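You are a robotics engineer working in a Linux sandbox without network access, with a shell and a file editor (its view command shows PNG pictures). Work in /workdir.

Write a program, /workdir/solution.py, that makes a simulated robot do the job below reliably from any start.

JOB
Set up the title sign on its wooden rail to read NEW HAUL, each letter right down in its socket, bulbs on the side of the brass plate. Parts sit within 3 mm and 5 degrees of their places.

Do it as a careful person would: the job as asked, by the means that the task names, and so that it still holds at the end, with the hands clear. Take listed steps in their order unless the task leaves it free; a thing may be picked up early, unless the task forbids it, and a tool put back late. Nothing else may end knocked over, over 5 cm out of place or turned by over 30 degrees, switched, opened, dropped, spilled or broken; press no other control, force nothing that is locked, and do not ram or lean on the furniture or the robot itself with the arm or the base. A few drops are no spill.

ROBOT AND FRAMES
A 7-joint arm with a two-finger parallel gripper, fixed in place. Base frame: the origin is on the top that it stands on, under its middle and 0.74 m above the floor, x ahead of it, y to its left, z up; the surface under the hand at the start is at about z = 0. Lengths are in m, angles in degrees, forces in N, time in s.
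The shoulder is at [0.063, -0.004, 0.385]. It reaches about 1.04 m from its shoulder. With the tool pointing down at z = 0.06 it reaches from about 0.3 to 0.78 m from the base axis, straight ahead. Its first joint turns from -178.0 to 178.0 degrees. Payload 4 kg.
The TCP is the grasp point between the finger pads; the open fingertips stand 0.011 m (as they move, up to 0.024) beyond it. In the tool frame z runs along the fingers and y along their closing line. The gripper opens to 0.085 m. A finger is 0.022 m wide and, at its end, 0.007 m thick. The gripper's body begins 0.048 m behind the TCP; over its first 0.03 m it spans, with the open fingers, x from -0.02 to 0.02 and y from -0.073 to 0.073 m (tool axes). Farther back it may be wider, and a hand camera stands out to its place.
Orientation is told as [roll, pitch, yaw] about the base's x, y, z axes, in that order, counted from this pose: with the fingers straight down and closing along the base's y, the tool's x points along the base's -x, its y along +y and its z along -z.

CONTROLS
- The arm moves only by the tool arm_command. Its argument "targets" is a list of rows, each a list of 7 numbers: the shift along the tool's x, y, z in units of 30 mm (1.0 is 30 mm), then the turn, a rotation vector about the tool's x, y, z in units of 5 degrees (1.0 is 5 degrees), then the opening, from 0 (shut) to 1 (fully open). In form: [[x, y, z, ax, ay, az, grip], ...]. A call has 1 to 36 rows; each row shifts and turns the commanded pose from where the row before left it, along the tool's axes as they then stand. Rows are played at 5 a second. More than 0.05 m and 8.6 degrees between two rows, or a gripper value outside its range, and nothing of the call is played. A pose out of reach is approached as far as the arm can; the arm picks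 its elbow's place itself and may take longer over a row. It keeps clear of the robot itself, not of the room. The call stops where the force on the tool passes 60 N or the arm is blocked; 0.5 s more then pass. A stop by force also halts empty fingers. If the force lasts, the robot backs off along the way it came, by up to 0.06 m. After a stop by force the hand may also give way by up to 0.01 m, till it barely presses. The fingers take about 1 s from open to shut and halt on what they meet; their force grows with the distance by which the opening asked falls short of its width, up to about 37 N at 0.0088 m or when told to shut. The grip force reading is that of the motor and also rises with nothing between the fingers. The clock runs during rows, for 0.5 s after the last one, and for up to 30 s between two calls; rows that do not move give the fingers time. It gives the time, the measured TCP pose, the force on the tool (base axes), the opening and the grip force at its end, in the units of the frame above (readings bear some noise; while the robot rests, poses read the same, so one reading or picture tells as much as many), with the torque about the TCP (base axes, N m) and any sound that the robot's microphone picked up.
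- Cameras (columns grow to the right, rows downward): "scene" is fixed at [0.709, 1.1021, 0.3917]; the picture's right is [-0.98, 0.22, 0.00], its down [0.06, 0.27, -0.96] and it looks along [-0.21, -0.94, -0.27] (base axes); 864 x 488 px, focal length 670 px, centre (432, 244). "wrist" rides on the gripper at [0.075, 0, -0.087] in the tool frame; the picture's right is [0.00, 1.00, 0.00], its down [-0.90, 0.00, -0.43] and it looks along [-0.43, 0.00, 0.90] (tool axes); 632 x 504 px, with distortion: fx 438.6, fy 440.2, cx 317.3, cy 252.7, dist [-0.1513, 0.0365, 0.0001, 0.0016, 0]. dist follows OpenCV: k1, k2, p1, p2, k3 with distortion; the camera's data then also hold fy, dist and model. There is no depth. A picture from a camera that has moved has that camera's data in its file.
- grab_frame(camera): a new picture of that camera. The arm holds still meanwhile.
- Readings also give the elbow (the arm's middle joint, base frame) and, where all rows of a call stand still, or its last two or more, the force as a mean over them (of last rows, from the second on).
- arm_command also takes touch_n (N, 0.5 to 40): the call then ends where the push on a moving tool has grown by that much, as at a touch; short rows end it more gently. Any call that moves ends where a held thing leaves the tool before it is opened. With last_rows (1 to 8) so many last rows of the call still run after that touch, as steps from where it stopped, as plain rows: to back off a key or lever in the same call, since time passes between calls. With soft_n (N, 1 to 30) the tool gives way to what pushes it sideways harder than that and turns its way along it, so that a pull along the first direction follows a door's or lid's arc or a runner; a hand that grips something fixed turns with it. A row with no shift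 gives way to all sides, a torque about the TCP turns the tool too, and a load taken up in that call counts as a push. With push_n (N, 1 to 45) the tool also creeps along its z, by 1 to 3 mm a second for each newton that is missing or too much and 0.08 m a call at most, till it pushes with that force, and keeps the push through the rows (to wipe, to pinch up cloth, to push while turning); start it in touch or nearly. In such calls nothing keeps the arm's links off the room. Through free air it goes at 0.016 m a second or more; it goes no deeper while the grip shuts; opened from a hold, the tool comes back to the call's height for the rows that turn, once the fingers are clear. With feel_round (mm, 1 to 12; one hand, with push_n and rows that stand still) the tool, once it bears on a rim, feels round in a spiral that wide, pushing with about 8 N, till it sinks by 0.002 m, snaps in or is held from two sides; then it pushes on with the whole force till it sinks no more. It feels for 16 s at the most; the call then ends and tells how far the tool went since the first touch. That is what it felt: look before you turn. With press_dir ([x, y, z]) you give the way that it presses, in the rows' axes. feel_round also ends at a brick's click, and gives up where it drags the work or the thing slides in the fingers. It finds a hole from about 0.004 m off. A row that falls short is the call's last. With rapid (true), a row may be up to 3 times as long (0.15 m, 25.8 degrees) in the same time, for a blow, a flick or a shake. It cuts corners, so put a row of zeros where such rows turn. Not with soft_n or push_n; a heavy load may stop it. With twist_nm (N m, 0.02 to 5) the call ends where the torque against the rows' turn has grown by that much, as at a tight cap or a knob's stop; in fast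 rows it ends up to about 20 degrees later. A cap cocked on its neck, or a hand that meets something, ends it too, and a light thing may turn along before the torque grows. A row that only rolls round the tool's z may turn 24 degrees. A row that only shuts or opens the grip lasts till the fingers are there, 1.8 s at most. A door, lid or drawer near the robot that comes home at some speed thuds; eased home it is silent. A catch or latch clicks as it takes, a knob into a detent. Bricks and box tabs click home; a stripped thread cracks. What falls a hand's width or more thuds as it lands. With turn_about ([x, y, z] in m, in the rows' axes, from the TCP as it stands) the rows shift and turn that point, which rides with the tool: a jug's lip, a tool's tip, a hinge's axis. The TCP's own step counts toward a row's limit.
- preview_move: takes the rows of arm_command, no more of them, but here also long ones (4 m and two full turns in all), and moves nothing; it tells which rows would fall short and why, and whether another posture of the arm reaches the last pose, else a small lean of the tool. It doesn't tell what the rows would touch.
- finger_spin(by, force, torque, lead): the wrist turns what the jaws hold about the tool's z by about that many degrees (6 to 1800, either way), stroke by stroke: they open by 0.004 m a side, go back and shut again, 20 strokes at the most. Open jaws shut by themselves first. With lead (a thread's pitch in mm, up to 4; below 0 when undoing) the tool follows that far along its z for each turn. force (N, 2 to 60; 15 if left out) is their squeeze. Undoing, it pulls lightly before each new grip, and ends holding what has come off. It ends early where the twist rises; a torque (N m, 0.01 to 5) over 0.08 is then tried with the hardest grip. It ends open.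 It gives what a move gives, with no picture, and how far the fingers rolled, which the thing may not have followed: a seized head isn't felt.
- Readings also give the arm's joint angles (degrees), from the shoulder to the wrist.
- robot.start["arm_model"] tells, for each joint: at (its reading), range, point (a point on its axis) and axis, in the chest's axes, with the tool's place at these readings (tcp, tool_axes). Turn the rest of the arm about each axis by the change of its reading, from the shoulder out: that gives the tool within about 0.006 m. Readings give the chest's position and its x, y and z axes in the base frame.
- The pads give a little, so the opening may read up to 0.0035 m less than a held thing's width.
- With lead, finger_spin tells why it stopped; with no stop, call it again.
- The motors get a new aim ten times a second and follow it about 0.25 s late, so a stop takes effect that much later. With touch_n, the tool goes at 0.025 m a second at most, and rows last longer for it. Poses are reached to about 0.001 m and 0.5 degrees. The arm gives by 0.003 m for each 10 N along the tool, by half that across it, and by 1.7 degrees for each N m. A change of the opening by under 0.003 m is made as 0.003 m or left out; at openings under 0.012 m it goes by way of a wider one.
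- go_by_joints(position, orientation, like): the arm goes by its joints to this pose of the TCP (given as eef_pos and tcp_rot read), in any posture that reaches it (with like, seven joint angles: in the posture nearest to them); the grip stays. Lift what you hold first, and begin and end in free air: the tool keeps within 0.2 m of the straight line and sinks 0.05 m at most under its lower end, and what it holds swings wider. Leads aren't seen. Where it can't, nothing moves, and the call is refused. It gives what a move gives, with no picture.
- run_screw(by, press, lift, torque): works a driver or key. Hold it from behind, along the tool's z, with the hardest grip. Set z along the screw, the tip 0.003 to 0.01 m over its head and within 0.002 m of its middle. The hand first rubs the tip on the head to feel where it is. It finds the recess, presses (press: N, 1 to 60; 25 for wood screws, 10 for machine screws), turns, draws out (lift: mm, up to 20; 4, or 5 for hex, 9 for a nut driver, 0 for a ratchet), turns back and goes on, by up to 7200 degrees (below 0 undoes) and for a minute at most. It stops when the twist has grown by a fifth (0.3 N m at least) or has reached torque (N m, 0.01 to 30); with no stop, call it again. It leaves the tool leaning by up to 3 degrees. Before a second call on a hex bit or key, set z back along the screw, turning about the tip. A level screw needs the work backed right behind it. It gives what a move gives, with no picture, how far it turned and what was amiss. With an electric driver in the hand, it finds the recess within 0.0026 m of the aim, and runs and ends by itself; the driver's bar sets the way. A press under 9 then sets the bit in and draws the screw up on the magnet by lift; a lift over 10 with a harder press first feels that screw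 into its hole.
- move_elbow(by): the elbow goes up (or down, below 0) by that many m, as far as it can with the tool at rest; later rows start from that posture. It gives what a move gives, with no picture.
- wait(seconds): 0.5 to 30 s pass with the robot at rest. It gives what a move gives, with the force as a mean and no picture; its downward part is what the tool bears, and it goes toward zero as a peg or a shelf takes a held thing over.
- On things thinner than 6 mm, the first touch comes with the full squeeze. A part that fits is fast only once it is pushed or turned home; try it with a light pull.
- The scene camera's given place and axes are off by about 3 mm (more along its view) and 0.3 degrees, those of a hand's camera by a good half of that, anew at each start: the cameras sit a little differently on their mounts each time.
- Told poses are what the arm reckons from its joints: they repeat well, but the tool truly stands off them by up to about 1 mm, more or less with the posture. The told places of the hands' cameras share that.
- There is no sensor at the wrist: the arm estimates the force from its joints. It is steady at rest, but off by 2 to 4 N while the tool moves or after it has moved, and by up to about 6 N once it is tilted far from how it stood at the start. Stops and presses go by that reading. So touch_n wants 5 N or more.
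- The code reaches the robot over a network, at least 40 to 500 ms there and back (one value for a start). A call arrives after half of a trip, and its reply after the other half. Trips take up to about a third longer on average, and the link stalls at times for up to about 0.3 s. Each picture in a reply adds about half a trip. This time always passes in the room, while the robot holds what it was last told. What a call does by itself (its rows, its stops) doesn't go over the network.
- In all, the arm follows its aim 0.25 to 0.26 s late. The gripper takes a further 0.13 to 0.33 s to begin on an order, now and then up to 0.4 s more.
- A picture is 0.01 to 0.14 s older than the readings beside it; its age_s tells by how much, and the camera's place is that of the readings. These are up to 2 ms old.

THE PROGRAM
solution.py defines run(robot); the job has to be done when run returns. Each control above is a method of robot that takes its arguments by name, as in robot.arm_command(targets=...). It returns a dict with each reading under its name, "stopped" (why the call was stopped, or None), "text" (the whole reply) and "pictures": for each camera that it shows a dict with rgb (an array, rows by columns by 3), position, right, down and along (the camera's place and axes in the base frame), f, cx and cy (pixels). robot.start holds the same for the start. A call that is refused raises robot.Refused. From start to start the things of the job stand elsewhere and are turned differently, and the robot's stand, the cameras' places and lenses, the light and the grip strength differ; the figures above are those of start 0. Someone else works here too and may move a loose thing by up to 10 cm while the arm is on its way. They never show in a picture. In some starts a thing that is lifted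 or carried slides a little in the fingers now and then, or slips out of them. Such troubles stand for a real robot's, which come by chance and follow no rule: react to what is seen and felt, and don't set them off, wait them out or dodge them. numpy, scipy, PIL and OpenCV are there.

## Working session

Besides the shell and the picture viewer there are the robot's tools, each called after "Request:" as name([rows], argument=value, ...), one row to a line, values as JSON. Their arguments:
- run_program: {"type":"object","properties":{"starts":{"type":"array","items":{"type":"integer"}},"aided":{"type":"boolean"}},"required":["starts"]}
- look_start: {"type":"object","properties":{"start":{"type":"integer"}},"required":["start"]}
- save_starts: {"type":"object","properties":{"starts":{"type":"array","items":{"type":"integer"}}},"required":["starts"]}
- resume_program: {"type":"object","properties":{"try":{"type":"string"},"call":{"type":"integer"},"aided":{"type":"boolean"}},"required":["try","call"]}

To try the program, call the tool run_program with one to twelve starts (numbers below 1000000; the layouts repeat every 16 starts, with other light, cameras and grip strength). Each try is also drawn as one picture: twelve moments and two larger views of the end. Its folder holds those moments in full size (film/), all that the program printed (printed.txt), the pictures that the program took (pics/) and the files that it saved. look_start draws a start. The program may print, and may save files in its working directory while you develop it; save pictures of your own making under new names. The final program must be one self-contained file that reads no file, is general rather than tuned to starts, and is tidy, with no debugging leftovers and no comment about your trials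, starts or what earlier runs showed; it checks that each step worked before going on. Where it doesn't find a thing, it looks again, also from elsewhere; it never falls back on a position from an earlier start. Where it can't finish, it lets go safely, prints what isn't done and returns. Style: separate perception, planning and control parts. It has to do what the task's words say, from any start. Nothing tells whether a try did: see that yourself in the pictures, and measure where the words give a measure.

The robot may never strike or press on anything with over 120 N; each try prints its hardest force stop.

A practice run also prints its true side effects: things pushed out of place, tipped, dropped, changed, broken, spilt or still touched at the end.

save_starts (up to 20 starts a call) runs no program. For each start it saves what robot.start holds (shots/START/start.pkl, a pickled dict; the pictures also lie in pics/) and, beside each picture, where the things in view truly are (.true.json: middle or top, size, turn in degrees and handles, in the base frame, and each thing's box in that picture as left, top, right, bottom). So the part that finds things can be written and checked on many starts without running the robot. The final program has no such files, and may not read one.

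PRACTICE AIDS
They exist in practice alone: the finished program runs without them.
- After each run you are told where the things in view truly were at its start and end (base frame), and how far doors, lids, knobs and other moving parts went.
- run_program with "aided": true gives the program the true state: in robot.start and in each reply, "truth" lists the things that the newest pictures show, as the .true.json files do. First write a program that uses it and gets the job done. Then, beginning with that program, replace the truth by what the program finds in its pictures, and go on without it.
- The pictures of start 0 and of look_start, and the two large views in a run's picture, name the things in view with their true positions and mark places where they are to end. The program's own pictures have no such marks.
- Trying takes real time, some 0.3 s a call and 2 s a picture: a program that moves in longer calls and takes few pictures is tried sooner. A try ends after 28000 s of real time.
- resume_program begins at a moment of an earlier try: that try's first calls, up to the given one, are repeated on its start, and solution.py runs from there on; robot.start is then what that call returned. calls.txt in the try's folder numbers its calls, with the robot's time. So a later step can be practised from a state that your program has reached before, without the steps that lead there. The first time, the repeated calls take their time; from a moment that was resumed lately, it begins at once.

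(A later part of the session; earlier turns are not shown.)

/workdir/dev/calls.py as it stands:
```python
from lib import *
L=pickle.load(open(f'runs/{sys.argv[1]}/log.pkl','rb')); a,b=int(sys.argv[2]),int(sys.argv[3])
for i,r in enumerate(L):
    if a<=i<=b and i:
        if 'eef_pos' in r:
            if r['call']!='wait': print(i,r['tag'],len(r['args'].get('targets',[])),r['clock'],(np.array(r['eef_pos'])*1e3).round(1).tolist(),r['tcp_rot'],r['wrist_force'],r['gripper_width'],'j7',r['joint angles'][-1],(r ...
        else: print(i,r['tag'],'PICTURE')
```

```bash
cd /workdir; ls; wc -l src/*; python dev/calls.py 023_start95 1 26 | cut -c1-400
```

```text
dev
pics
runs
shots
solution.py
src
start0
v
  139 src/a_geometry.py
  109 src/b_models.py
  290 src/c_perception.py
  490 src/d_parts.py
  454 src/e_planning.py
  152 src/f_control.py
  332 src/g_job.py
 1966 total
1 survey/go 12 2.2 [-62.3, 455.3, 274.2] [0.0, 0.0, 0.0] [-0.1, -0.1, -0.1] 0.0853 j7 67.8 stopped in row 1: the arm was blocked (arm near the robot's body); the
2 survey/go 12 4.4 [-62.3, 455.3, 274.2] [0.0, 0.0, 0.0] [0.1, 0.1, 0.0] 0.0853 j7 67.8 stopped in row 1: the arm was blocked (arm near the robot's body); the
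3 survey/go 12 6.5 [-62.3, 455.3, 274.2] [0.0, 0.0, 0.0] [0.1, 0.0, -0.2] 0.0853 j7 67.8 stopped in row 1: the arm was blocked (arm near the robot's body); the
4 survey/go 12 9.1 [-62.3, 455.3, 274.2] [0.0, 0.0, 0.0] [0.1, 0.2, 0.0] 0.0853 j7 67.8 stopped in row 1: the arm was blocked (arm near the robot's body); the
5 survey/go 12 11.8 [-62.3, 455.3, 274.2] [0.0, 0.0, 0.0] [0.0, 0.0, 0.0] 0.0853 j7 67.8 stopped in row 1: the arm was blocked (arm near the robot's body); the
6 survey/go 12 14.0 [-62.3, 455.3, 274.2] [0.0, 0.0, 0.0] [-0.1, 0.2, -0.1] 0.0853 j7 67.8 stopped in row 1: the arm was blocked (arm near the robot's body); the
7 survey/go 12 16.0 [-62.4, 455.3, 274.2] [0.0, 0.0, 0.0] [0.1, 0.0, -0.1] 0.0853 j7 67.8 stopped in row 1: the arm was blocked (arm near the robot's body); the
8 survey/go 12 18.5 [-62.3, 455.3, 274.2] [0.0, 0.0, 0.0] [0.2, 0.5, -0.5] 0.0853 j7 67.8 stopped in row 1: the arm was blocked (arm near the robot's body); the
9 survey/go 12 20.8 [-62.4, 455.3, 274.1] [0.0, 0.0, 0.0] [0.3, 0.7, -0.5] 0.0853 j7 67.8 stopped in row 1: the arm was blocked (arm near the robot's body); the
10 survey/go 12 23.0 [-62.3, 455.3, 274.1] [0.0, 0.0, 0.0] [0.2, 0.4, -0.5] 0.0853 j7 67.8 stopped in row 1: the arm was blocked (arm near the robot's body); the
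11 survey/go 12 25.5 [-62.3, 455.3, 274.1] [0.0, 0.0, 0.0] [0.3, 0.6, -0.7] 0.0853 j7 67.8 stopped in row 1: the arm was blocked (arm near the robot's body); the
12 survey/go 12 28.0 [-62.3, 455.3, 274.1] [0.0, 0.0, 0.0] [0.2, 0.6, -0.5] 0.0853 j7 67.8 stopped in row 1: the arm was blocked (arm near the robot's body); the
13 survey/go 12 30.5 [-62.3, 455.3, 274.1] [0.0, 0.0, 0.0] [0.2, 0.5, -0.5] 0.0853 j7 67.8 stopped in row 1: the arm was blocked (arm near the robot's body); the
14 survey/go 12 32.7 [-62.3, 455.3, 274.1] [0.0, 0.0, 0.0] [0.2, 0.8, -0.5] 0.0853 j7 67.8 stopped in row 1: the arm was blocked (arm near the robot's body); the
15 survey/go 12 35.1 [-62.3, 455.3, 274.1] [0.0, 0.0, 0.0] [0.1, 0.5, -0.5] 0.0853 j7 67.8 stopped in row 1: the arm was blocked (arm near the robot's body); the
16 survey/go 12 37.1 [-62.3, 455.3, 274.1] [0.0, 0.0, 0.0] [0.3, 0.6, -0.7] 0.0853 j7 67.8 stopped in row 1: the arm was blocked (arm near the robot's body); the
17 survey/go 12 39.1 [-62.3, 455.3, 274.1] [0.0, 0.0, 0.0] [0.1, 0.6, -0.6] 0.0853 j7 67.8 stopped in row 1: the arm was blocked (arm near the robot's body); the
18 survey/go 12 41.3 [-62.3, 455.3, 274.1] [0.0, 0.0, 0.0] [0.2, 0.6, -0.7] 0.0853 j7 67.8 stopped in row 1: the arm was blocked (arm near the robot's body); the
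19 survey/go 12 43.8 [-62.3, 455.3, 274.1] [0.0, 0.0, 0.0] [0.4, 0.6, -0.6] 0.0853 j7 67.8 stopped in row 1: the arm was blocked (arm near the robot's body); the
20 survey/go 12 45.9 [-62.4, 455.3, 274.1] [0.0, 0.0, 0.0] [0.3, 0.6, -0.5] 0.0853 j7 67.8 stopped in row 1: the arm was blocked (arm near the robot's body); the
21 survey/go 12 48.0 [-62.3, 455.3, 274.1] [0.0, 0.0, 0.0] [0.2, 0.7, -0.6] 0.0853 j7 67.8 stopped in row 1: the arm was blocked (arm near the robot's body); the
22 survey/go 12 52.4 [182.9, 472.7, 407.6] [-0.1, 3.7, 9.1] [-1.8, 0.4, -0.2] 0.0853 j7 109.4 
24 survey PICTURE
25 survey/go 20 59.2 [346.3, 588.2, 406.9] [0.2, 3.5, -116.1] [-1.8, 0.9, 0.0] 0.0853 j7 1.9 
```

```bash
cd /workdir; cat src/f_control.py
```

```text
# ======================================================================================
# Control
# ======================================================================================

ROW_UNITS = np.array([0.03, 0.03, 0.03, 5, 5, 5])
BRISK, STEADY, SLOW, GENTLE = (45 * MM, 8.0), (30 * MM, 6.0), (8 * MM, 3.0), (2 * MM, 1.5)


class Trouble(Exception):
    """A step didn't go as planned, so what is known of the table may no longer hold."""


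class DeadEnd(Trouble):
    """Every way of doing a step has been tried."""


def tool_pose(reading):
    pose = shift(*reading["eef_pos"])
    pose[:3, :3] = Rotation.from_euler("xyz", reading["tcp_rot"], degrees=True).as_matrix() @ np.diag([-1.0, 1.0, -1.0])
    return pose


def in_steps(start, poses, pace):
    """The poses, with more between them so that no step exceeds the pace (m and degrees a row)."""
    steps = []
    for pose in poses:
        whole = offset(start, pose)
        count = max(1, int(np.ceil(max(np.divide(apart(start, pose), pace)))))
        steps += [nudge(start, whole * (number + 1) / count) for number in range(count)]
        start = pose
    return steps


class Arm:
    """The robot's controls in terms of tool poses. A move that fails raises Trouble.

    Rows count from the commanded pose, which isn't told; aim is the running estimate of it.
    """

    def __init__(self, robot):
        self.robot, self.reading = robot, robot.start
        self.aim, self.grip, self.held_width = self.tool, min(1.0, self.opening / Hand.FULL_OPENING), None
        self.camera_error = np.zeros(3)

    @property
    def tool(self):
        return tool_pose(self.reading)

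    @property
    def opening(self):
        return self.reading["gripper_width"]

    @property
    def wrist_angle(self):
        return self.reading["joint angles"][-1]

    @property
    def holding(self):
        return self.held_width is not None

    def _call(self, control, **arguments):
        try:
            self.reading = control(**arguments)
        except self.robot.Refused as refusal:
            raise Trouble(f"a move was refused ({refusal})") from None
        if self.reading["stopped"]:
            self.aim = self.tool
        if self.holding and self.opening < self.held_width - 6 * MM:
            self.release()
            raise Trouble("it slipped out of the fingers")

    def follow(self, poses, pace, touch=None):
        """Moves through the poses. With touch (N), a push that large ends the move; tells whether one did."""
        poses = in_steps(self.aim, poses, pace)
        options = {"touch_n": touch} if touch else {}
        for first in range(0, len(poses), 32):
            steps = [self.aim] + in_steps(self.aim, poses[first:first + 32], BRISK)[:36]
            rows = [[*map(float, offset(a, b) / ROW_UNITS), self.grip] for a, b in zip(steps, steps[1:])]
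            self._call(self.robot.arm_command, targets=rows, **options)
            if self.reading["stopped"]:
                if touch:
                    return True
                raise Trouble(self.reading["stopped"])
            if not self.is_at(steps[-1], 25 * MM, 8):
                self.aim = self.tool
                raise Trouble("the arm fell short of a pose")
            self.aim = nudge(steps[-1], offset(steps[-1], self.tool) / 2)
        return False

    def is_at(self, pose, distance, angle):
        return max(np.divide(apart(self.tool, pose), (distance, angle))) <= 1

    def move(self, pose, pace=STEADY):
        """Moves straight to a pose through free air, and makes up for what the arm falls short by."""
        for _ in range(3):
            self.follow([pose], pace)
            if np.linalg.norm(self.reading["wrist_force"]) > 14:
                raise Trouble("the hand met something")
            if self.is_at(pose, 1.5 * MM, 0.8):
                return

    def creep(self, pose):
        """Moves straight to a pose near other things, ready to stop at the lightest touch."""
        if self.follow([pose], SLOW, touch=9):
            raise Trouble("the hand met something")

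    def rise(self, height, pace=STEADY):
        self.follow([within_reach(shift(z=height) @ self.tool)], pace)

    def travel(self, route, goal):
        """Goes along a route and down to the goal. A hand that is low first goes straight up to the route."""
        pace = STEADY if self.holding else BRISK
        if self.tool[2, 3] > 0.24:
            route = route[1:]
        elif route[0][2, 3] > self.tool[2, 3] + 5 * MM:
            self.follow(route[:1], pace)
        sag = (arm_shape(self.tool)[1] + SHOULDER - self.reading["elbow"])[2]
        if sag > 0.06:
            self._call(self.robot.move_elbow, by=float(sag))
            self.aim = self.tool
        self.follow(route, pace)
        if not self.is_at(goal, 1.5 * MM, 0.8):
            self.move(goal, pace)

    def open(self, width):
        self.grip, self.held_width = float(min(1.0, width / Hand.FULL_OPENING)), None
        self._wait_for_fingers()

    def release(self):
        self.open(release_opening(self.held_width))

    def shut(self, width):
        """Shuts the jaws on a thing of the given width."""
        before, self.grip = self.opening, 0.0
        self._wait_for_fingers()
        if abs(self.opening - width + MM) > 4 * MM:
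            found = self.opening
            self.open(before)
            raise Trouble(f"the jaws shut to {found / MM:.0f} mm, not to {width / MM:.0f} mm")
        self.held_width = width

    def _wait_for_fingers(self):
        self._call(self.robot.arm_command, targets=[[0, 0, 0, 0, 0, 0, self.grip]] * 3)

    def look(self):
        self._call(self.robot.wait, seconds=0.5)
        return View(self.robot.grab_frame(camera="wrist")["pictures"]["wrist"], self.tool, self.opening, self.camera_error)

    def look_from_afar(self):
        return View(self.robot.grab_frame(camera="scene")["pictures"]["scene"])
```

```bash
cd /workdir; cat src/g_job.py
```

```text
# ======================================================================================
# The job
# ======================================================================================

@dataclass
class Load:
    """The letter in the fingers; hold is the tool's pose in the letter's frame."""
    letter: Letter
    hold: np.ndarray
    seating: bool
    measured: bool = False
    seen: bool = False
    entries: int = 0


class Job:
    ROUNDS, TRIES, DEAD_ENDS, ENTRIES, DRAGS = 5, 12, 2, 4, 5

    def __init__(self, robot):
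        self.arm = Arm(robot)
        self.overview = [View(robot.start["pictures"]["scene"]),
                         View(robot.start["pictures"]["wrist"], self.arm.tool, self.arm.opening)]
        self.bench = Bench(Clutter(self.arm.tool[:3, 3]))
        self.stale, self.inspected, self.unsure, self._load = True, False, set(), None
        self.shunned, self.alarms, self.drags, self.lays = [], [], Counter(), Counter()

    @property
    def load(self):
        return self._load if self.arm.holding else None

    # ---- moving and looking ----

    def shape(self):
        """Points on the hand and on what it holds, in the tool frame."""
        points = hand_shape(round(self.arm.opening, 3))
        return np.r_[points, carry(inverse(self.load.hold), self.load.letter.surface)] if self.load else points

    def go(self, goal):
        goal = within_reach(goal)
        route = plan_route(self.bench, self.arm.tool, self.arm.wrist_angle, goal, self.shape(), self.arm.holding)
        self.arm.travel(route, goal)

    def look(self):
        """Takes a picture, measures in it what the fingers hold, and learns from it where the table is bare."""
        view, load = self.arm.look(), self.load
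        if load:
            sighting = find_held(load.letter, view, view.tool @ inverse(load.hold), load.measured, self.bench.parts())
            load.seen = sighting.good
            if load.seen:
                load.hold, load.measured = inverse(sighting.pose) @ view.tool, True
            view.hide(carry(view.tool @ inverse(load.hold), load.letter.pieces))
        self.bench.clutter.carve(view)
        return view

    def look_from(self, poses):
        views = []
        for pose in poses:
            self.go(pose)
            views.append(self.look())
        return views

    def look_round(self, point, bearings=(125, 0, -125)):
        bearings = heading(point - SHOULDER) + np.array(bearings) * np.copysign(1, self.arm.wrist_angle)
        return self.look_from(close_poses(self.bench, point, bearings, self.shape()))

    # ---- finding the rail and the letters ----

    def likely_centres(self):
        """Points to survey the table round, the likeliest first."""
        poses = list(self.bench.poses.values())
        if not poses:
            poses = [pose for pose in [find_rail(self.overview, self.arm.tool[:3, 3])] if pose is not None]
        if not poses:
            sightings = (find_standing(letter, self.overview[:1]) for letter in WORD)
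            poses = [sighting.pose for sighting in sightings if sighting]
        if poses:
            yield np.median([pose[:3, 3] for pose in poses], axis=0)
        for azimuth in heading(self.arm.tool[:3, 3]) + np.array([0, -40, 40, -80, 80]):
            yield carry(turn(z=np.clip(azimuth, -110, 110)), (0.45, 0, 0))

    def survey(self):
        """Finds the rail, the letters and the clutter anew. The first survey also calibrates the hand's camera."""
        seated = list(filter(self.bench.is_seated, WORD))
        for centre in self.likely_centres():
            views = self.look_from(survey_poses(centre, self.arm.wrist_angle))
            standing = {letter: find_standing(letter, views) for letter in WORD if letter not in seated}
            screens = [(letter, sighting.pose) for letter, sighting in standing.items() if sighting]
            screens += [(letter, self.bench.poses[letter]) for letter in seated]
            rail = find_rail(views, centre, screens, self.bench.poses.get(RAIL))
            if rail is not None:
                break
        else:
            raise DeadEnd("the rail is not to be seen")
        if RAIL not in self.bench.poses:
            self.arm.camera_error = camera_error(rail, views, screens)
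            for view in views:
                view.correct(self.arm.camera_error)
        self.overview, self.bench, self.stale = views, Bench(Clutter(rail[:3, 3])), False
        for view in views:
            self.bench.clutter.carve(view)
        self.bench.note(RAIL, levelled(rail))
        for letter in seated:
            self.bench.note(letter, self.bench.seat(letter))
        for letter, sighting in standing.items():
            if sighting and RAIL.hull[0].distance(carry(inverse(rail), sighting.pose[:3, 3])) > 5 * MM:
                self.record(letter, sighting, rail)

    def record(self, letter, sighting, rail):
        """Notes where a letter is, and whether its front was told from its back beyond doubt."""
        seated = is_down(rail @ letter.seat, sighting.pose)
        self.bench.note(letter, self.bench.seat(letter) if seated else grounded(letter, sighting.pose))
        (self.unsure.discard if sighting.lead > PLAIN_LEAD else self.unsure.add)(letter)

    def search(self, letter):
        """Looks closely for a letter: where it was seen, wherever its colour shows, and all round the rail."""
        rail = self.bench.poses[RAIL]
        points = [carry(self.bench.poses[letter], letter.MIDDLE)] if letter in self.bench.poses else []
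        spots = colour_spots(letter, self.overview + [self.arm.look_from_afar()], [0.015, 0.045])
        points += [spot for spot in spots if np.linalg.norm(spot - rail[:3, 3]) < 0.55][:3]
        points += [carry(rail, (x, y, 0.02)) for y in (-0.2, 0.15) for x in (-0.3, 0, 0.3)]
        for point in points:
            views, screens = self.look_round(point), self.bench.parts(letter)
            sighting = find_anyhow(letter, self.bench.seat(letter), views, screens) if len(views) > 1 else None
            if sighting:
                rail, _ = refit_rail(rail, views, self.bench.parts(RAIL), 2)
                self.record(letter, sighting, rail)
                self.unsure.discard(letter)
                return
        raise DeadEnd("it is not to be seen")

    def inspect(self):
        """Looks at the sign from the front. A letter that isn't plainly right is marked for a closer look."""
        rail = self.bench.poses[RAIL]
        front = heading(-rail[:3, 1])
        views = self.look_from([pose for x, aside in ((-0.11, 15), (0, 0), (0.11, -15))
                                for pose in close_poses(self.bench, carry(rail, (x, 0, 0.05)), [front + aside], self.shape(), 50)])
        rail, support = refit_rail(rail, views, self.bench.parts(RAIL), 6)
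        if support < 0.5:
            raise Trouble("the rail is no longer where it was")
        self.bench.note_rail(rail)
        for letter in filter(self.bench.is_seated, WORD):
            sighting = find_at_socket(letter, rail @ letter.seat, views, self.bench.parts(letter))
            if not (sighting and sighting.lead > PLAIN_LEAD and is_down(rail @ letter.seat, sighting.pose)):
                self.unsure.add(letter)
        self.inspected = True

    def check_surroundings(self, view, point):
        """Raises Trouble if something new shows near a point, unless two surveys have left it unexplained."""
        alarms = sum(np.linalg.norm(point - other) < 0.03 for other in self.alarms)
        if alarms < 2 and self.bench.clutter.strangers(view, self.bench.parts(), point, 0.13):
            self.alarms.append(point)
            raise Trouble("something nearby has moved")

    # ---- handling a letter ----

    def take(self, letter):
        """Picks a letter up; one that has fallen into a tight place is first drawn out of it."""
        transfer, pose = plan_transfer(self.bench, letter, self.shunned, self.lays[letter]), self.bench.poses[letter]
        self.inspected = False
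        tight = transfer.grasp is None or is_tight(self.bench, letter, transfer.grasp)
        drag = plan_drag(self.bench, letter) if tight and not is_upright(pose) and self.drags[letter] < self.DRAGS else None
        if drag:
            self.drag(letter, *drag)
        elif transfer.grasp:
            self.pick(letter, transfer.grasp, transfer.seating)
        else:
            raise Trouble("the hand has no room to take it")

    def close_in(self, letter, approach, opening):
        """Brings the hand near a pose given in a letter's frame, looking twice on the way. Gives that pose."""
        self.go(self.bench.poses[letter] @ approach @ shift(z=-RUN_UP))
        self.arm.open(opening)
        for back in (0.05, 0.045):
            view = self.look()
            sighting = track_letter(letter, self.bench.poses[letter], view, self.bench.parts(letter))
            if not sighting.good:
                raise Trouble("it is not where it was")
            self.bench.note(letter, grounded(letter, sighting.pose))
            self.check_surroundings(view, sighting.pose[:3, 3])
            self.arm.creep(within_reach(self.bench.poses[letter] @ approach @ shift(z=-back)))
        return self.bench.poses[letter] @ approach

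    def drag(self, letter, press, move):
        self.drags[letter] += 1
        target = self.close_in(letter, press, 0)
        self.arm.creep(shift(z=10 * MM) @ target)
        if not self.arm.follow([shift(z=-12 * MM) @ target], GENTLE, touch=6):
            raise Trouble("the fingertips found no hold on it")
        pressed = shift(z=-2.5 * MM) @ self.arm.tool
        self.unsure.add(letter)
        self.arm.follow([pressed, shift(*move) @ pressed], SLOW)
        self.bench.note(letter, shift(*move) @ self.bench.poses[letter])
        self.arm.rise(0.06, SLOW)

    def pick(self, letter, grasp, seating):
        self.shunned.append(self.bench.poses[letter] @ grasp.approach)
        self.arm.creep(self.close_in(letter, grasp.approach, grasp.opening))
        self.arm.shut(grasp.width)
        hold = inverse(self.bench.poses.pop(letter)) @ self.arm.tool @ inverse(grasp.approach) @ grasp.hold
        self._load = Load(letter, hold, seating)
        self.arm.rise(0.04, SLOW)
        self.look()
        self.shunned.pop()

    def put(self):
        """Takes the held letter to its socket, or else sets it down on the open table."""
        load = self.load
        plan = plan_put(self.bench, load.letter, self.arm.tool, load.hold, self.arm.held_width, load.seating and not self.stale)
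        if plan is None:
            raise Trouble("there is no room to set it down")
        goal, seating = plan
        if seating:
            self.insert()
        else:
            self.park(goal)

    def park(self, goal):
        load, planned = self.load, self.load.hold
        self.go(shift(z=0.035) @ goal @ planned)
        if self.bench.clutter.strangers(self.look(), self.bench.parts(), goal[:3, 3], 0.08):
            self.bench.clutter.block(goal[:3, 3], 0.06)
            return
        if apart(planned, load.hold)[1] > 10:
            return
        self.arm.move(shift(z=0.02) @ goal @ load.hold, SLOW)
        self.arm.follow([shift(z=-6 * MM) @ goal @ load.hold], GENTLE, touch=6)
        if not is_upright(goal):
            self.unsure.add(load.letter)
            self.lays[load.letter] += 1
        self.let_go(goal)

    def let_go(self, pose):
        self.bench.note(self.load.letter, pose)
        self.arm.release()
        self.arm.rise(0.06, SLOW)

    def aim(self):
        """Measures the rail and the held letter in one picture. Gives the seat as that picture has it."""
        view = self.look()
        rail, support = refit_rail(self.bench.poses[RAIL], [view], self.bench.parts(RAIL), 6)
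        if support < 0.5:
            raise Trouble("the rail is no longer where it was")
        self.bench.note_rail(rail)
        return rail @ self.load.letter.seat

    def insert(self):
        """One attempt at the socket. The letter stays in the fingers unless it went in."""
        load, planned, arm = self.load, self.load.hold, self.arm
        entry = plan_entry(self.bench, load.letter, planned, load.entries)
        self.go(plan_standoff(self.bench, self.bench.seat(load.letter) @ entry.low @ planned, self.shape()))
        for _ in range(2):
            seat = self.aim()
            load.seating = load.seen
            if not load.seen or apart(planned, load.hold)[1] > 10:
                return
            arm.creep(seat @ entry.low @ load.hold)
        load.entries += 1
        if not arm.follow([seat @ entry.inside @ load.hold], GENTLE, touch=9):
            arm.follow([seat @ pose @ load.hold for pose in (*entry.righting, entry.centred)], GENTLE)
            arm.follow([seat @ shift(z=-5 * MM) @ load.hold], GENTLE, touch=10)
            self.look()
        if is_down(seat, arm.tool @ inverse(load.hold)):
            self.let_go(self.bench.seat(load.letter))
            return
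        print(f"{load.letter.name}: it caught on the socket's rim")
        load.measured = False
        arm.rise(0.03, SLOW)
        if load.entries == self.ENTRIES:
            raise DeadEnd("it won't go into its socket")

    # ---- the whole sign ----

    def is_set(self, letter):
        return self.bench.is_seated(letter) and letter not in self.unsure

    def set_letter(self, letter):
        """Works on a letter till it is set. After any trouble the hand is emptied and the table surveyed anew."""
        troubled, dead_ends = False, 0
        for _ in range(self.TRIES):
            try:
                if not self.load:
                    if self.stale:
                        self.survey()
                    if troubled or letter in self.unsure or letter not in self.bench.poses:
                        self.search(letter)
                        troubled = False
                    if not self.is_set(letter):
                        self.take(letter)
                if self.load:
                    self.put()
            except Trouble as trouble:
                print(f"{letter.name}: {trouble}")
                self.stale = troubled = True
                dead_ends += isinstance(trouble, DeadEnd)
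            if (self.is_set(letter) and not troubled) or dead_ends == self.DEAD_ENDS:
                return

    def missing(self):
        return [letter.name for letter in WORD if not self.is_set(letter)]

    def set_up_sign(self):
        for _ in range(self.ROUNDS):
            for letter in WORD:
                self.set_letter(letter)
            if RAIL not in self.bench.poses or (self.inspected and not self.missing()):
                return
            try:
                self.inspect()
            except Trouble as trouble:
                print(trouble)
                self.stale = True

    def withdraw(self):
        """Sets down what is still held, on the open table if that can be done, and takes the hand clear."""
        with suppress(Trouble):
            if self.load:
                self.load.seating = False
                self.put()
        with suppress(Trouble):
            if self.load:
                self.arm.follow([shift(z=-self.arm.tool[2, 3]) @ self.arm.tool], SLOW, touch=6)
                self.arm.release()
            self.arm.rise(max(0.02, 0.25 - self.arm.tool[2, 3]))


def run(robot):
    job = Job(robot)
    job.set_up_sign()
    job.withdraw()
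    print("Not done: " + " ".join(job.missing()) if job.missing() else "The sign reads NEW HAUL.")
```

```bash
cd /workdir; cat src/e_planning.py
```

```text
# ======================================================================================
# Planning: what the arm can reach and where the hand has room
# ======================================================================================

DOWN = turn(x=180)
SHOULDER = np.array([0.06, 0.0, 0.385])
UPPER_ARM, FOREARM, WRIST_TO_TCP = 0.4208, 0.3143, 0.3095
LEAST_SPAN, MOST_SPAN = 0.275, 0.718
SAFE_HEIGHT, RUN_UP = 0.34, 0.1


def excess(value, free, worst):
    """0 up to free, rising to 1 at worst."""
    return np.square(np.maximum((value - free) / (worst - free), 0))


def arm_shape(tools):
    """Wrist and elbow, counted from the shoulder, for tool poses with the elbow up."""
    wrist = tools[..., :3, 3] - WRIST_TO_TCP * tools[..., :3, 2] - SHOULDER
    span, along = np.linalg.norm(wrist, axis=-1, keepdims=True), unit(wrist)
    out = (UPPER_ARM ** 2 - FOREARM ** 2 + span ** 2) / (2 * span)
    up = np.sqrt(np.maximum(UPPER_ARM ** 2 - out ** 2, 0))
    return wrist, out * along + up * unit((0, 0, 1) - along * along[..., 2:])


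def lean_of(tools):
    """By how much the fingers point away from straight down."""
    return np.degrees(np.arccos((-tools[..., 2, 2]).clip(-1, 1)))


def leaning(tools):
    return np.where(lean_of(tools) < 69, excess(lean_of(tools), 50, 63), np.inf)


def strain(tools):
    """How awkward tool poses are for the arm; infinite where it can't take them."""
    wrist, elbow = arm_shape(tools)
    span, forearm, fingers = np.linalg.norm(wrist, axis=-1), unit(wrist - elbow), tools[..., :3, 2]
    aside = unit(np.cross((0, 0, 1), wrist))
    bend = np.degrees(np.arccos((forearm * fingers).sum(-1).clip(-1, 1)))
    twist = np.degrees(np.abs(np.arctan2((fingers * aside).sum(-1), (fingers * np.cross(aside, forearm)).sum(-1))))
    cost = (excess(span, 0.69, MOST_SPAN) + excess(span, 0.33, LEAST_SPAN) + excess(bend, 98, 113)
            + excess(bend, 30, 12) + excess(twist, 40, 80) + leaning(tools))
    return np.where((span > LEAST_SPAN) & (span < MOST_SPAN) & (bend < 113) & (twist < 100), cost, np.inf)


def within_reach(tool):
    """The pose, drawn in or pushed out as far as the arm's span requires."""
    wrist = arm_shape(tool)[0]
    least, most = np.sqrt(np.maximum(np.square([LEAST_SPAN + MM, MOST_SPAN - MM]) - wrist[2] ** 2, 0))
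    radius = np.hypot(*wrist[:2])
    return shift(*unit(wrist[:2]) * (np.clip(radius, least, most) - radius)) @ tool


@lru_cache(maxsize=None)
def hand_shape(opening):
    return Hand(min(opening, Hand.FULL_OPENING)).surface


def crowding(bench, points, without=None):
    """How near points of the hand come to other things; infinite where they would touch."""
    if points[:, 2].min() < 1.5 * MM:
        return np.inf
    gaps, room = bench.gaps(points[points[:, 2] < 0.14], without).min(1, initial=np.inf), bench.clutter.room(points).min()
    if np.any(gaps < 0.5 * MM) or room < -10 * MM:
        return np.inf
    return excess(gaps, 8 * MM, 0).sum() + excess(room, 18 * MM, 0)


def way_in(tool, opening):
    """The points that the hand sweeps as it comes to a pose along its own axis."""
    backs = np.linspace(0, RUN_UP, 6 if lean_of(tool) > 12 else 1)
    return (carry(tool, hand_shape(opening)) - np.outer(backs, tool[:3, 2])[:, None]).reshape(-1, 3)


def cheapest(floors, surcharge):
    """The index and the sum with the least floors[index] + surcharge(index); surcharges are 0 or more."""
    best = None, np.inf
    for index in np.argsort(floors):
        if floors[index] >= best[1]:
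            break
        best = min(best, (index, floors[index] + surcharge(index)), key=lambda entry: entry[1])
    return best


# ======================================================================================
# Planning: ways through the air and places to look from
# ======================================================================================

def to_polar(tool):
    """Azimuth, radius, height, the hand's spin and its lean, as the arm's joints see them."""
    reach, fingers = tool[:3, 3] - SHOULDER, tool[:3, 2]
    azimuth = heading(reach)
    lean = unit(np.cross((0, 0, -1), fingers)) * lean_of(tool)
    spin = heading((turn(*-lean) @ tool)[:3, 0]) - azimuth
    return np.array([azimuth, np.hypot(*reach[:2]), tool[2, 3], wrap(spin), *carry(turn(z=-azimuth), lean)[:2]])


def from_polar(azimuth, radius, height, spin, *lean):
    return shift(*SHOULDER[:2]) @ turn(z=azimuth) @ shift(radius, 0, height) @ turn(*lean) @ turn(z=spin) @ DOWN


class Airspace:
    """Where the hand and its load can pass with a margin, and what a letter would meet if it fell."""
    MARGIN, RAMP = 25 * MM, 30 * MM
    SCATTER = np.concatenate([circle(radius) for radius in (0.25, 0.5, 0.75, 1.0)])

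    def __init__(self, bench):
        self.grid, tops = bench.clutter.grid, np.float32(bench.tops())
        disc = cv2.getStructuringElement(cv2.MORPH_ELLIPSE, (2 * round(self.MARGIN / self.grid.cell) + 1,) * 2)
        self.floor = np.minimum(cv2.dilate(tops, disc) + self.MARGIN, SAFE_HEIGHT)
        clutter = cv2.dilate(np.uint8(bench.clutter.heights() > 15 * MM), disc)
        self.harm = np.maximum(clutter, 0.1 * (self.floor > self.MARGIN + 15 * MM))

    def shortfall(self, tools, shape):
        """By how much each tool pose must be lifted for a shape in the tool frame to pass there."""
        points = shape @ np.swapaxes(tools[:, :3, :3], 1, 2) + tools[:, None, :3, 3]
        return (self.grid.read(self.floor, points) - points[..., 2]).max(1)

    def hazard(self, points):
        """How likely a letter that falls from each point is to hit the clutter, leave the table or jam."""
        reach = np.maximum(1.1 * points[:, 2] - 25 * MM, 30 * MM)
        return self.grid.read(self.harm, points[:, None] + reach[:, None, None] * self.SCATTER).mean(1) * reach / 0.04

    def exposure(self, route):
        """The hazard along a route, weighted by the time that the load spends on each part of it."""
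        rows = [max(np.divide(apart(a, b), (30 * MM, 6))) + apart(a, b)[0] / 0.1 for a, b in zip(route, route[1:])]
        points = np.array(route)[:, :3, 3]
        return (self.hazard((points[1:] + points[:-1]) / 2) + 0.1) @ rows

    def lifted(self, steps, shape):
        """The poses of polar steps, lifted where a shape needs it, with ramps before and after."""
        steps, numbers = steps.copy(), np.arange(len(steps))
        for _ in range(2):
            route = np.array([within_reach(from_polar(*step)) for step in steps])
            needed = np.maximum(steps[:, 2], ndimage.maximum_filter1d(steps[:, 2] + self.shortfall(route, shape), 3))
            steps[:, 2] = np.max(needed - self.RAMP * np.abs(numbers - numbers[:, None]), axis=1)
        return [within_reach(from_polar(*step)) for step in steps]


def plan_route(bench, start, wrist_angle, goal, shape, loaded):
    """Poses from above the start to above the goal, on which a shape in the tool frame clears everything.

    The empty hand goes straight, save round the robot's base. A load is carried as low as it can be,
    on the way where a fall would do the least harm.
    """
    air, first, last = Airspace(bench), to_polar(start), to_polar(goal)
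    first[3] = wrist_angle + wrap(first[3] - wrist_angle)
    count = 3 + int(np.max(np.abs(last - first) / (3, 0.03, 0.03, 6, 6, 6)))
    steps = np.linspace(first, last, max(count, 14) if loaded and count > 5 else count)
    swing = np.radians(steps[:, 0] - steps[:, 0].mean()).clip(-1.3, 1.3)
    steps[:, 1] = np.maximum(steps[:, 1] * np.cos(swing[0]) / np.cos(swing), np.minimum(steps[:, 1], 0.4))
    if not loaded:
        steps[:, 2] = np.maximum(steps[:, 2], 0.1)
        return air.lifted(steps, shape)
    steps[1:-1, 2] = 0.0
    way = np.array([np.radians(last[0] - first[0]) * steps[:, 1].mean(), last[1] - first[1]])
    aside = np.r_[unit(way)[::-1] * (np.degrees(1 / steps[:, 1].mean()), -1), 0, 0, 0, 0]
    swells = [np.sin(np.pi * np.linspace(0, 1, len(steps)) ** skew) for skew in (1, 0.7, 1.5)]
    bends = [np.outer(swell * size, aside) for swell in swells for size in np.linspace(-0.14, 0.14, 15)]
    routes = [air.lifted(steps + bend, shape) for bend in (bends if count > 5 else [0])]
    return min(routes, key=lambda route: air.exposure([start, *route, goal]))


def viewpoint(point, bearing, distance, slant):
    """The tool pose from which the hand's camera faces a point."""
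    axes = turn(z=bearing) @ turn(y=slant - Hand.CAMERA_SLANT) @ DOWN
    eye = point + carry(turn(z=bearing) @ turn(y=slant), (0, 0, distance))
    return within_reach(shift(*eye - carry(axes, Hand.CAMERA)) @ axes)


def survey_poses(centre, wrist_angle):
    """Three high viewpoints round a point, the nearest for the wrist first."""
    bearings = heading(centre - SHOULDER) + np.array([125, 0, -125]) * np.copysign(1, wrist_angle)
    return [viewpoint(np.r_[centre[:2], 0.035], bearing, 0.5, 22) for bearing in bearings]


def close_poses(bench, point, bearings, shape, slant=35):
    """Near viewpoints at the given bearings; steeper or farther off where there is no room."""
    poses = []
    for bearing in bearings:
        choices = [viewpoint(point, bearing, distance, slant * part) for distance in (0.32, 0.38, 0.45) for part in (1, 0.7, 0.4)]
        poses += [pose for pose in choices if strain(pose) < 2 and bench.clutter.room(carry(pose, shape)).min() > 25 * MM][:1]
    return poses


# ======================================================================================
# Planning: grasps and where to take a letter
# ======================================================================================

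@dataclass
class Grasp:
    """Tool poses in the letter's frame: as the jaws begin to shut, and once they have squared the letter."""
    approach: np.ndarray
    hold: np.ndarray
    width: float
    opening: float
    cost: float


@lru_cache(maxsize=None)
def grasps_of(letter):
    """Pinches by the two faces and, for a letter that has fallen, by the foot or by top and bottom."""
    grasps, pads = [], Hand(letter.THICKNESS).pieces[0]

    def add(anchor, tilt, spins, backs, width, gaps, cost, rolls=(0,)):
        for spin, back, gap, roll in itertools.product(spins, backs, gaps, rolls):
            hold = shift(*anchor) @ tilt @ DOWN @ turn(z=spin) @ shift(z=-back * MM)
            if width > letter.THICKNESS or carry(hold, pads)[:, 2].min() > letter.FOOT_HEIGHT + 3 * MM:
                extra = 0.005 * (back - backs[0]) ** 2 + 0.1 * abs(roll)
                grasps.append(Grasp(hold @ turn(x=roll), hold, width, width + gap * MM, cost + extra))

    for (rank, (x, z)), pitch in itertools.product(enumerate(letter.grips), np.r_[-30:30:5, 30:330:15, -53, 53]):
        add((x, 0, z), turn(y=pitch), (0, 180), (0, 7, 14), letter.THICKNESS, (22, 13), 0.1 * rank,
            (0, -5, 5, -10, 10, -14, 14) if abs(pitch) <= 30 else (0,))
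    for tilt in range(-180, 180, 9):
        add((0, 0, 12 * MM), turn(x=tilt), (-90, 90), (15, 17, 19, 21), letter.FOOT_LENGTH, (20, 13, 8), 0.5)
    for x, pitch in itertools.product((-12 * MM, 12 * MM), range(45, 316, 15)):
        add((x, 0, 12 * MM), turn(y=pitch), (0, 180), (11, 16, 21), letter.FOOT_WIDTH, (18, 10), 0.6)
    for tilt in range(0, 360, 15):
        add((letter.grips[0][0], 0, 36 * MM), turn(z=tilt) @ turn(x=90), (0, 180), (7, 11), letter.HEIGHT, (11,), 1.5)
    return grasps


def release_opening(width):
    return min(width + 12 * MM, Hand.FULL_OPENING)


@lru_cache(maxsize=None)
def lying_attitudes(letter):
    """How a letter comes to rest on its back, its front and each of its sides."""
    def height(attitude):
        return -carry(attitude, letter.corners - letter.MIDDLE)[:, 2].min()

    return [min((turn(*axis * angle) for angle in range(86, 130)), key=height) for axis in circle(1, 90)]


def parking_spots(bench, letter, near):
    """Points on open table within easy reach, well off its edge and not far from a point, each with a cost."""
    spots = np.array([from_polar(azimuth, radius, 5 * MM, 0)[:3, 3]
                      for azimuth in range(-120, 121, 3) for radius in np.arange(0.39, 0.64, 0.025)])
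    rims = spots[:, None] + np.r_[circle(25 * MM), circle(50 * MM)]
    costs = excess(bench.room(rims, letter).min(1), 35 * MM, 15 * MM) + np.linalg.norm(spots - near, axis=1)
    costs += Airspace(bench).hazard(spots + (0, 0, 0.17))
    chosen = []
    for spot, cost in zip(spots[np.argsort(costs)], np.sort(costs) - costs.min()):
        if len(chosen) < 6 and all(np.linalg.norm(spot - other) > 0.07 for other, _ in chosen):
            chosen.append((spot, cost))
    return chosen


def parking_goals(letter, spots, attitude):
    return [(resting(letter, spot, turn(z=yaw) @ attitude), cost) for spot, cost in spots for yaw in range(0, 360, 30)]


def laying_goals(bench, letter, spots, attitude):
    """Goals for a letter in a lying attitude; their costs include that of standing it up from there."""
    def is_feasible(grasp):
        shape, flat = hand_shape(grasp.width), resting(letter, np.zeros(3), attitude)
        return all((pose @ grasp.hold)[2, 2] < -0.4 and carry(pose @ grasp.hold, shape)[:, 2].min() > 2 * MM
                   for pose in (flat, np.eye(4)))

    grasps = list(filter(is_feasible, grasps_of(letter)))
    holds = np.array([grasp.hold for grasp in grasps]).reshape(-1, 4, 4)
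    standing = [grasp.cost for grasp in grasps] + leaning(holds) + slanting(holds)
    for pose, cost in parking_goals(letter, spots, attitude):
        floors = strain(pose @ holds) + standing
        _, raising = cheapest(np.where(floors < standing.min(initial=np.inf) + 1.5, floors, np.inf),
                              lambda index: crowding(bench, way_in(pose @ holds[index], grasps[index].opening), letter))
        if raising < np.inf:
            yield pose, cost + raising


def goal_sets(bench, letter, near):
    """Where to take a letter, as lists of (pose, cost) pairs in order of progress.

    First comes its socket, then upright on the open table, and last lying there or tipped on one end
    of its foot, so that it settles upright.
    """
    yield [(bench.seat(letter), 0.0)]
    spots = parking_spots(bench, letter, near)
    yield parking_goals(letter, spots, np.eye(4))
    tipped = [(pose, cost + 2) for tip in (-20, 20) for pose, cost in parking_goals(letter, spots, turn(y=tip))]
    yield tipped + [goal for attitude in lying_attitudes(letter) for goal in laying_goals(bench, letter, spots, attitude)]


def slanting(holds):
    """A letter is safest in a hand that comes straight from its top."""
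    return 0.4 * excess(holds[:, 2, 2], -1, -0.955).clip(0, 1)


def putting_costs(goals, holds, seating):
    """The cost of each hold at each goal. A socket wants a steep hand with its camera over the free sockets."""
    poses, costs = map(np.array, zip(*goals))
    costs = costs + strain(poses @ holds[:, None]) + slanting(holds)[:, None]
    if seating:
        costs += np.where(lean_of(holds) < 36, excess(lean_of(holds), 0, 24) + 2.5 * (holds[:, 0, 0] < 0), np.inf)[:, None]
    return costs


def best_goal(bench, letter, goals, costs, hold, width, slack=0.0):
    """The pose of the cheapest goal at which the hand has room to let go, or None, and its cost."""
    shape = hand_shape(release_opening(width))
    index, cost = cheapest(costs, lambda each: crowding(bench, carry(goals[each][0] @ hold, shape) + (0, 0, slack), letter))
    return None if index is None else goals[index][0], cost


@dataclass
class Transfer:
    grasp: Grasp = None
    goal: np.ndarray = None
    cost: float = np.inf
    seating: bool = False


def best_transfer(bench, letter, goals, seating, shunned):
    """The cheapest grasp that fits both where the letter is and at one of the goals."""
    pose, grasps = bench.poses[letter], grasps_of(letter)
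    picks = pose @ np.array([grasp.approach for grasp in grasps])
    picking = strain(picks) + [grasp.cost for grasp in grasps]
    for tool in shunned:
        picking += 1.5 * np.exp(-(np.square(picks - tool)[:, :3] / (0.3, 0.3, 0.3, 2e-4)).sum((1, 2)))
    usable = np.flatnonzero(np.isfinite(picking))
    if not len(usable) or not goals:
        return Transfer()
    putting = putting_costs(goals, np.array([grasps[index].hold for index in usable]), seating)
    chosen = {}

    def surcharge(row):
        grasp, tool = grasps[usable[row]], picks[usable[row]]
        if carry(tool, hand_shape(grasp.width))[:, 2].min() < 1.5 * MM:
            return np.inf
        cost = crowding(bench, way_in(tool, grasp.opening))
        if cost == np.inf:
            return cost
        chosen[row], at_goal = best_goal(bench, letter, goals, putting[row], grasp.hold, grasp.width)
        return cost + at_goal - putting[row].min()

    row, cost = cheapest(picking[usable] + putting.min(1), surcharge)
    return Transfer() if row is None else Transfer(grasps[usable[row]], chosen[row], cost, seating)


def is_tight(bench, letter, grasp):
    """Whether the hand would all but touch something else as it takes a letter."""
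    return crowding(bench, way_in(bench.poses[letter] @ grasp.approach, grasp.opening), letter) > 0.5


def plan_transfer(bench, letter, shunned, lays):
    """Straight to the socket, or by way of the open table where no good grasp fits at both ends.

    A fallen letter that is hard to stand up is first laid down another way, the less readily the more lays it has had.
    """
    detour = 1.5
    sets = goal_sets(bench, letter, bench.poses[letter][:3, 3])
    seats = next(sets)
    direct = best_transfer(bench, letter, seats, True, shunned)
    if direct.cost < detour + 1:
        return direct
    parking = best_transfer(bench, letter, next(sets), False, shunned)
    if not is_upright(bench.poses[letter]) and parking.cost > detour:
        laying = best_transfer(bench, letter, next(sets), False, shunned)
        if laying.cost + lays < min(direct.cost, parking.cost):
            return laying
    if parking.grasp is None or direct.grasp is None:
        return parking if parking.grasp else direct
    later = replace(bench, poses={**bench.poses, letter: parking.goal})
    onward = best_transfer(later, letter, seats, True, ())
    return direct if direct.cost < parking.cost + detour + onward.cost else parking


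def plan_put(bench, letter, tool, hold, width, seating):
    """Where a letter can go as it is held. Gives the goal and whether that is the socket, or None.

    On the table it may be let go a few mm short, should the fingertips touch down first.
    """
    for rank, goals in enumerate(goal_sets(bench, letter, tool[:3, 3])):
        if goals and (rank or seating):
            costs = putting_costs(goals, hold[None], not rank)[0]
            goal, _ = best_goal(bench, letter, goals, costs, hold, width, 5 * MM if rank else 0)
            if goal is not None:
                return goal, not rank
    return None


def plan_drag(bench, letter):
    """How to draw a fallen letter into the open with the shut fingertips on its foot.

    Gives the tool's pose in the letter's frame and the shift along the table, or None.
    """
    pose, foot = bench.poses[letter], letter.foot
    face, centre = np.argmax(foot.normals @ pose[2, :3]), foot.corners.mean(0)
    spot = carry(pose, centre + foot.normals[face] * (foot.levels[face] - foot.normals[face] @ centre))
    outline = carry(pose, letter.corners) + (0, 0, 8 * MM)
    about = np.r_[outline[::3], spot + circle(30 * MM), spot + circle(55 * MM)]
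    moves = np.concatenate([np.zeros((1, 3))] + [circle(length, 15) for length in np.arange(0.02, 0.13, 0.02)])
    cramp = (excess(bench.room(about + moves[:, None], letter).clip(0, None), 35 * MM, 0).mean(1)
             + 0.2 * excess(np.abs(np.linalg.norm((spot + moves)[:, :2], axis=1) - 0.52), 0.15, 0.3))
    ways = np.linspace(0, 1, 9)[:, None, None] * moves
    least = bench.room(outline + ways[:, :, None], letter).min(2)
    grazing = excess(least.min(0), min(least[0, 0], 5 * MM), min(least[0, 0], 0) - 4 * MM)
    merit = np.where((grazing < 1) & (cramp < cramp[0] - 0.02), cramp + 0.2 * grazing + 0.5 * np.linalg.norm(moves, axis=1), np.inf)
    presses = np.array([shift(*spot) @ lean @ turn(z=spin) @ DOWN @ shift(z=-Hand(0).tip) for spin in range(0, 360, 30)
                        for lean in [np.eye(4)] + [turn(*axis) for size in (12, 25, 40) for axis in circle(size, 60)]])
    for index in np.argsort(merit)[:min(8, np.isfinite(merit).sum())]:
        floors = strain(presses) + strain(shift(*moves[index]) @ presses) + 4 * (1 + presses[:, 2, 2])
        best, cost = cheapest(floors, lambda each: crowding(bench, np.concatenate(
            [way_in(presses[each], 0), *carry(presses[each], hand_shape(0)) + ways[2::2, index, None]]), letter))
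        if cost < 3:
            return inverse(pose) @ presses[best], moves[index]
    return None


class Entry:
    """A way into a socket that forgives a millimetre or two, as letter poses counted from the seat.

    The letter is tilted so that one corner of its foot goes in first, well inside the walls. That
    corner is slid into the socket's corner, and the letter is set upright there.
    """
    ROLL, PITCH, DEPTH = 10.0, 5.0, 3.2 * MM

    def __init__(self, end, side, inset, overshoot):
        signs = np.array([end, side])
        corner = signs * (Letter.FOOT_LENGTH, Letter.FOOT_WIDTH) / 2
        walls = np.array([RAIL.SOCKET_LENGTH, RAIL.SOCKET_WIDTH]) / 2
        angles = np.array([self.PITCH, self.ROLL])

        def corner_at(gap, depth, tilt):
            gaps = gap + self.DEPTH * np.tan(np.radians(angles * tilt))
            return (shift(*signs * (walls - gaps), RAIL.SOCKET_DEPTH - depth) @ turn(x=-side * self.ROLL * tilt)
                    @ turn(y=end * self.PITCH * tilt) @ shift(*-corner))

        self.low, self.inside = corner_at(inset, -10 * MM, 1), corner_at(inset, self.DEPTH, 1)
        self.righting = [corner_at(-overshoot, self.DEPTH, tilt) for tilt in (1, 1, 0.75, 0.5, 0.25, 0)]
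        self.centred = shift(z=RAIL.SOCKET_DEPTH - self.DEPTH - MM)


def plan_entry(bench, letter, hold, attempt):
    """The entry by the corner that suits the arm best; each new attempt allows for more error."""
    entries = [Entry(end, side, (2 + 0.7 * attempt) * MM, (0.6 + 0.7 * attempt) * MM) for end in (1, -1) for side in (-1, 1)]
    tools = np.array([bench.seat(letter) @ entry.inside @ hold for entry in entries])
    floors = np.minimum(strain(tools), 9) + (0, 0.1, 0.6, 0.7)
    shape = hand_shape(letter.THICKNESS)
    return entries[cheapest(floors, lambda index: min(crowding(bench, carry(tools[index], shape), letter), 20))[0]]


def plan_standoff(bench, tool, shape):
    """The lowest place over or beside a tool pose at a socket that can be reached without a close look."""
    along = bench.poses[RAIL][:3, 0]
    tools = np.array([shift(*along * x * MM) @ tool for x in (0, 32, 40, -32, -40)])
    lifts = Airspace(bench).shortfall(tools, shape).clip(0, None)
    best = np.argmax(lifts < lifts.min() + 12 * MM)
    return shift(z=lifts[best]) @ tools[best]
```

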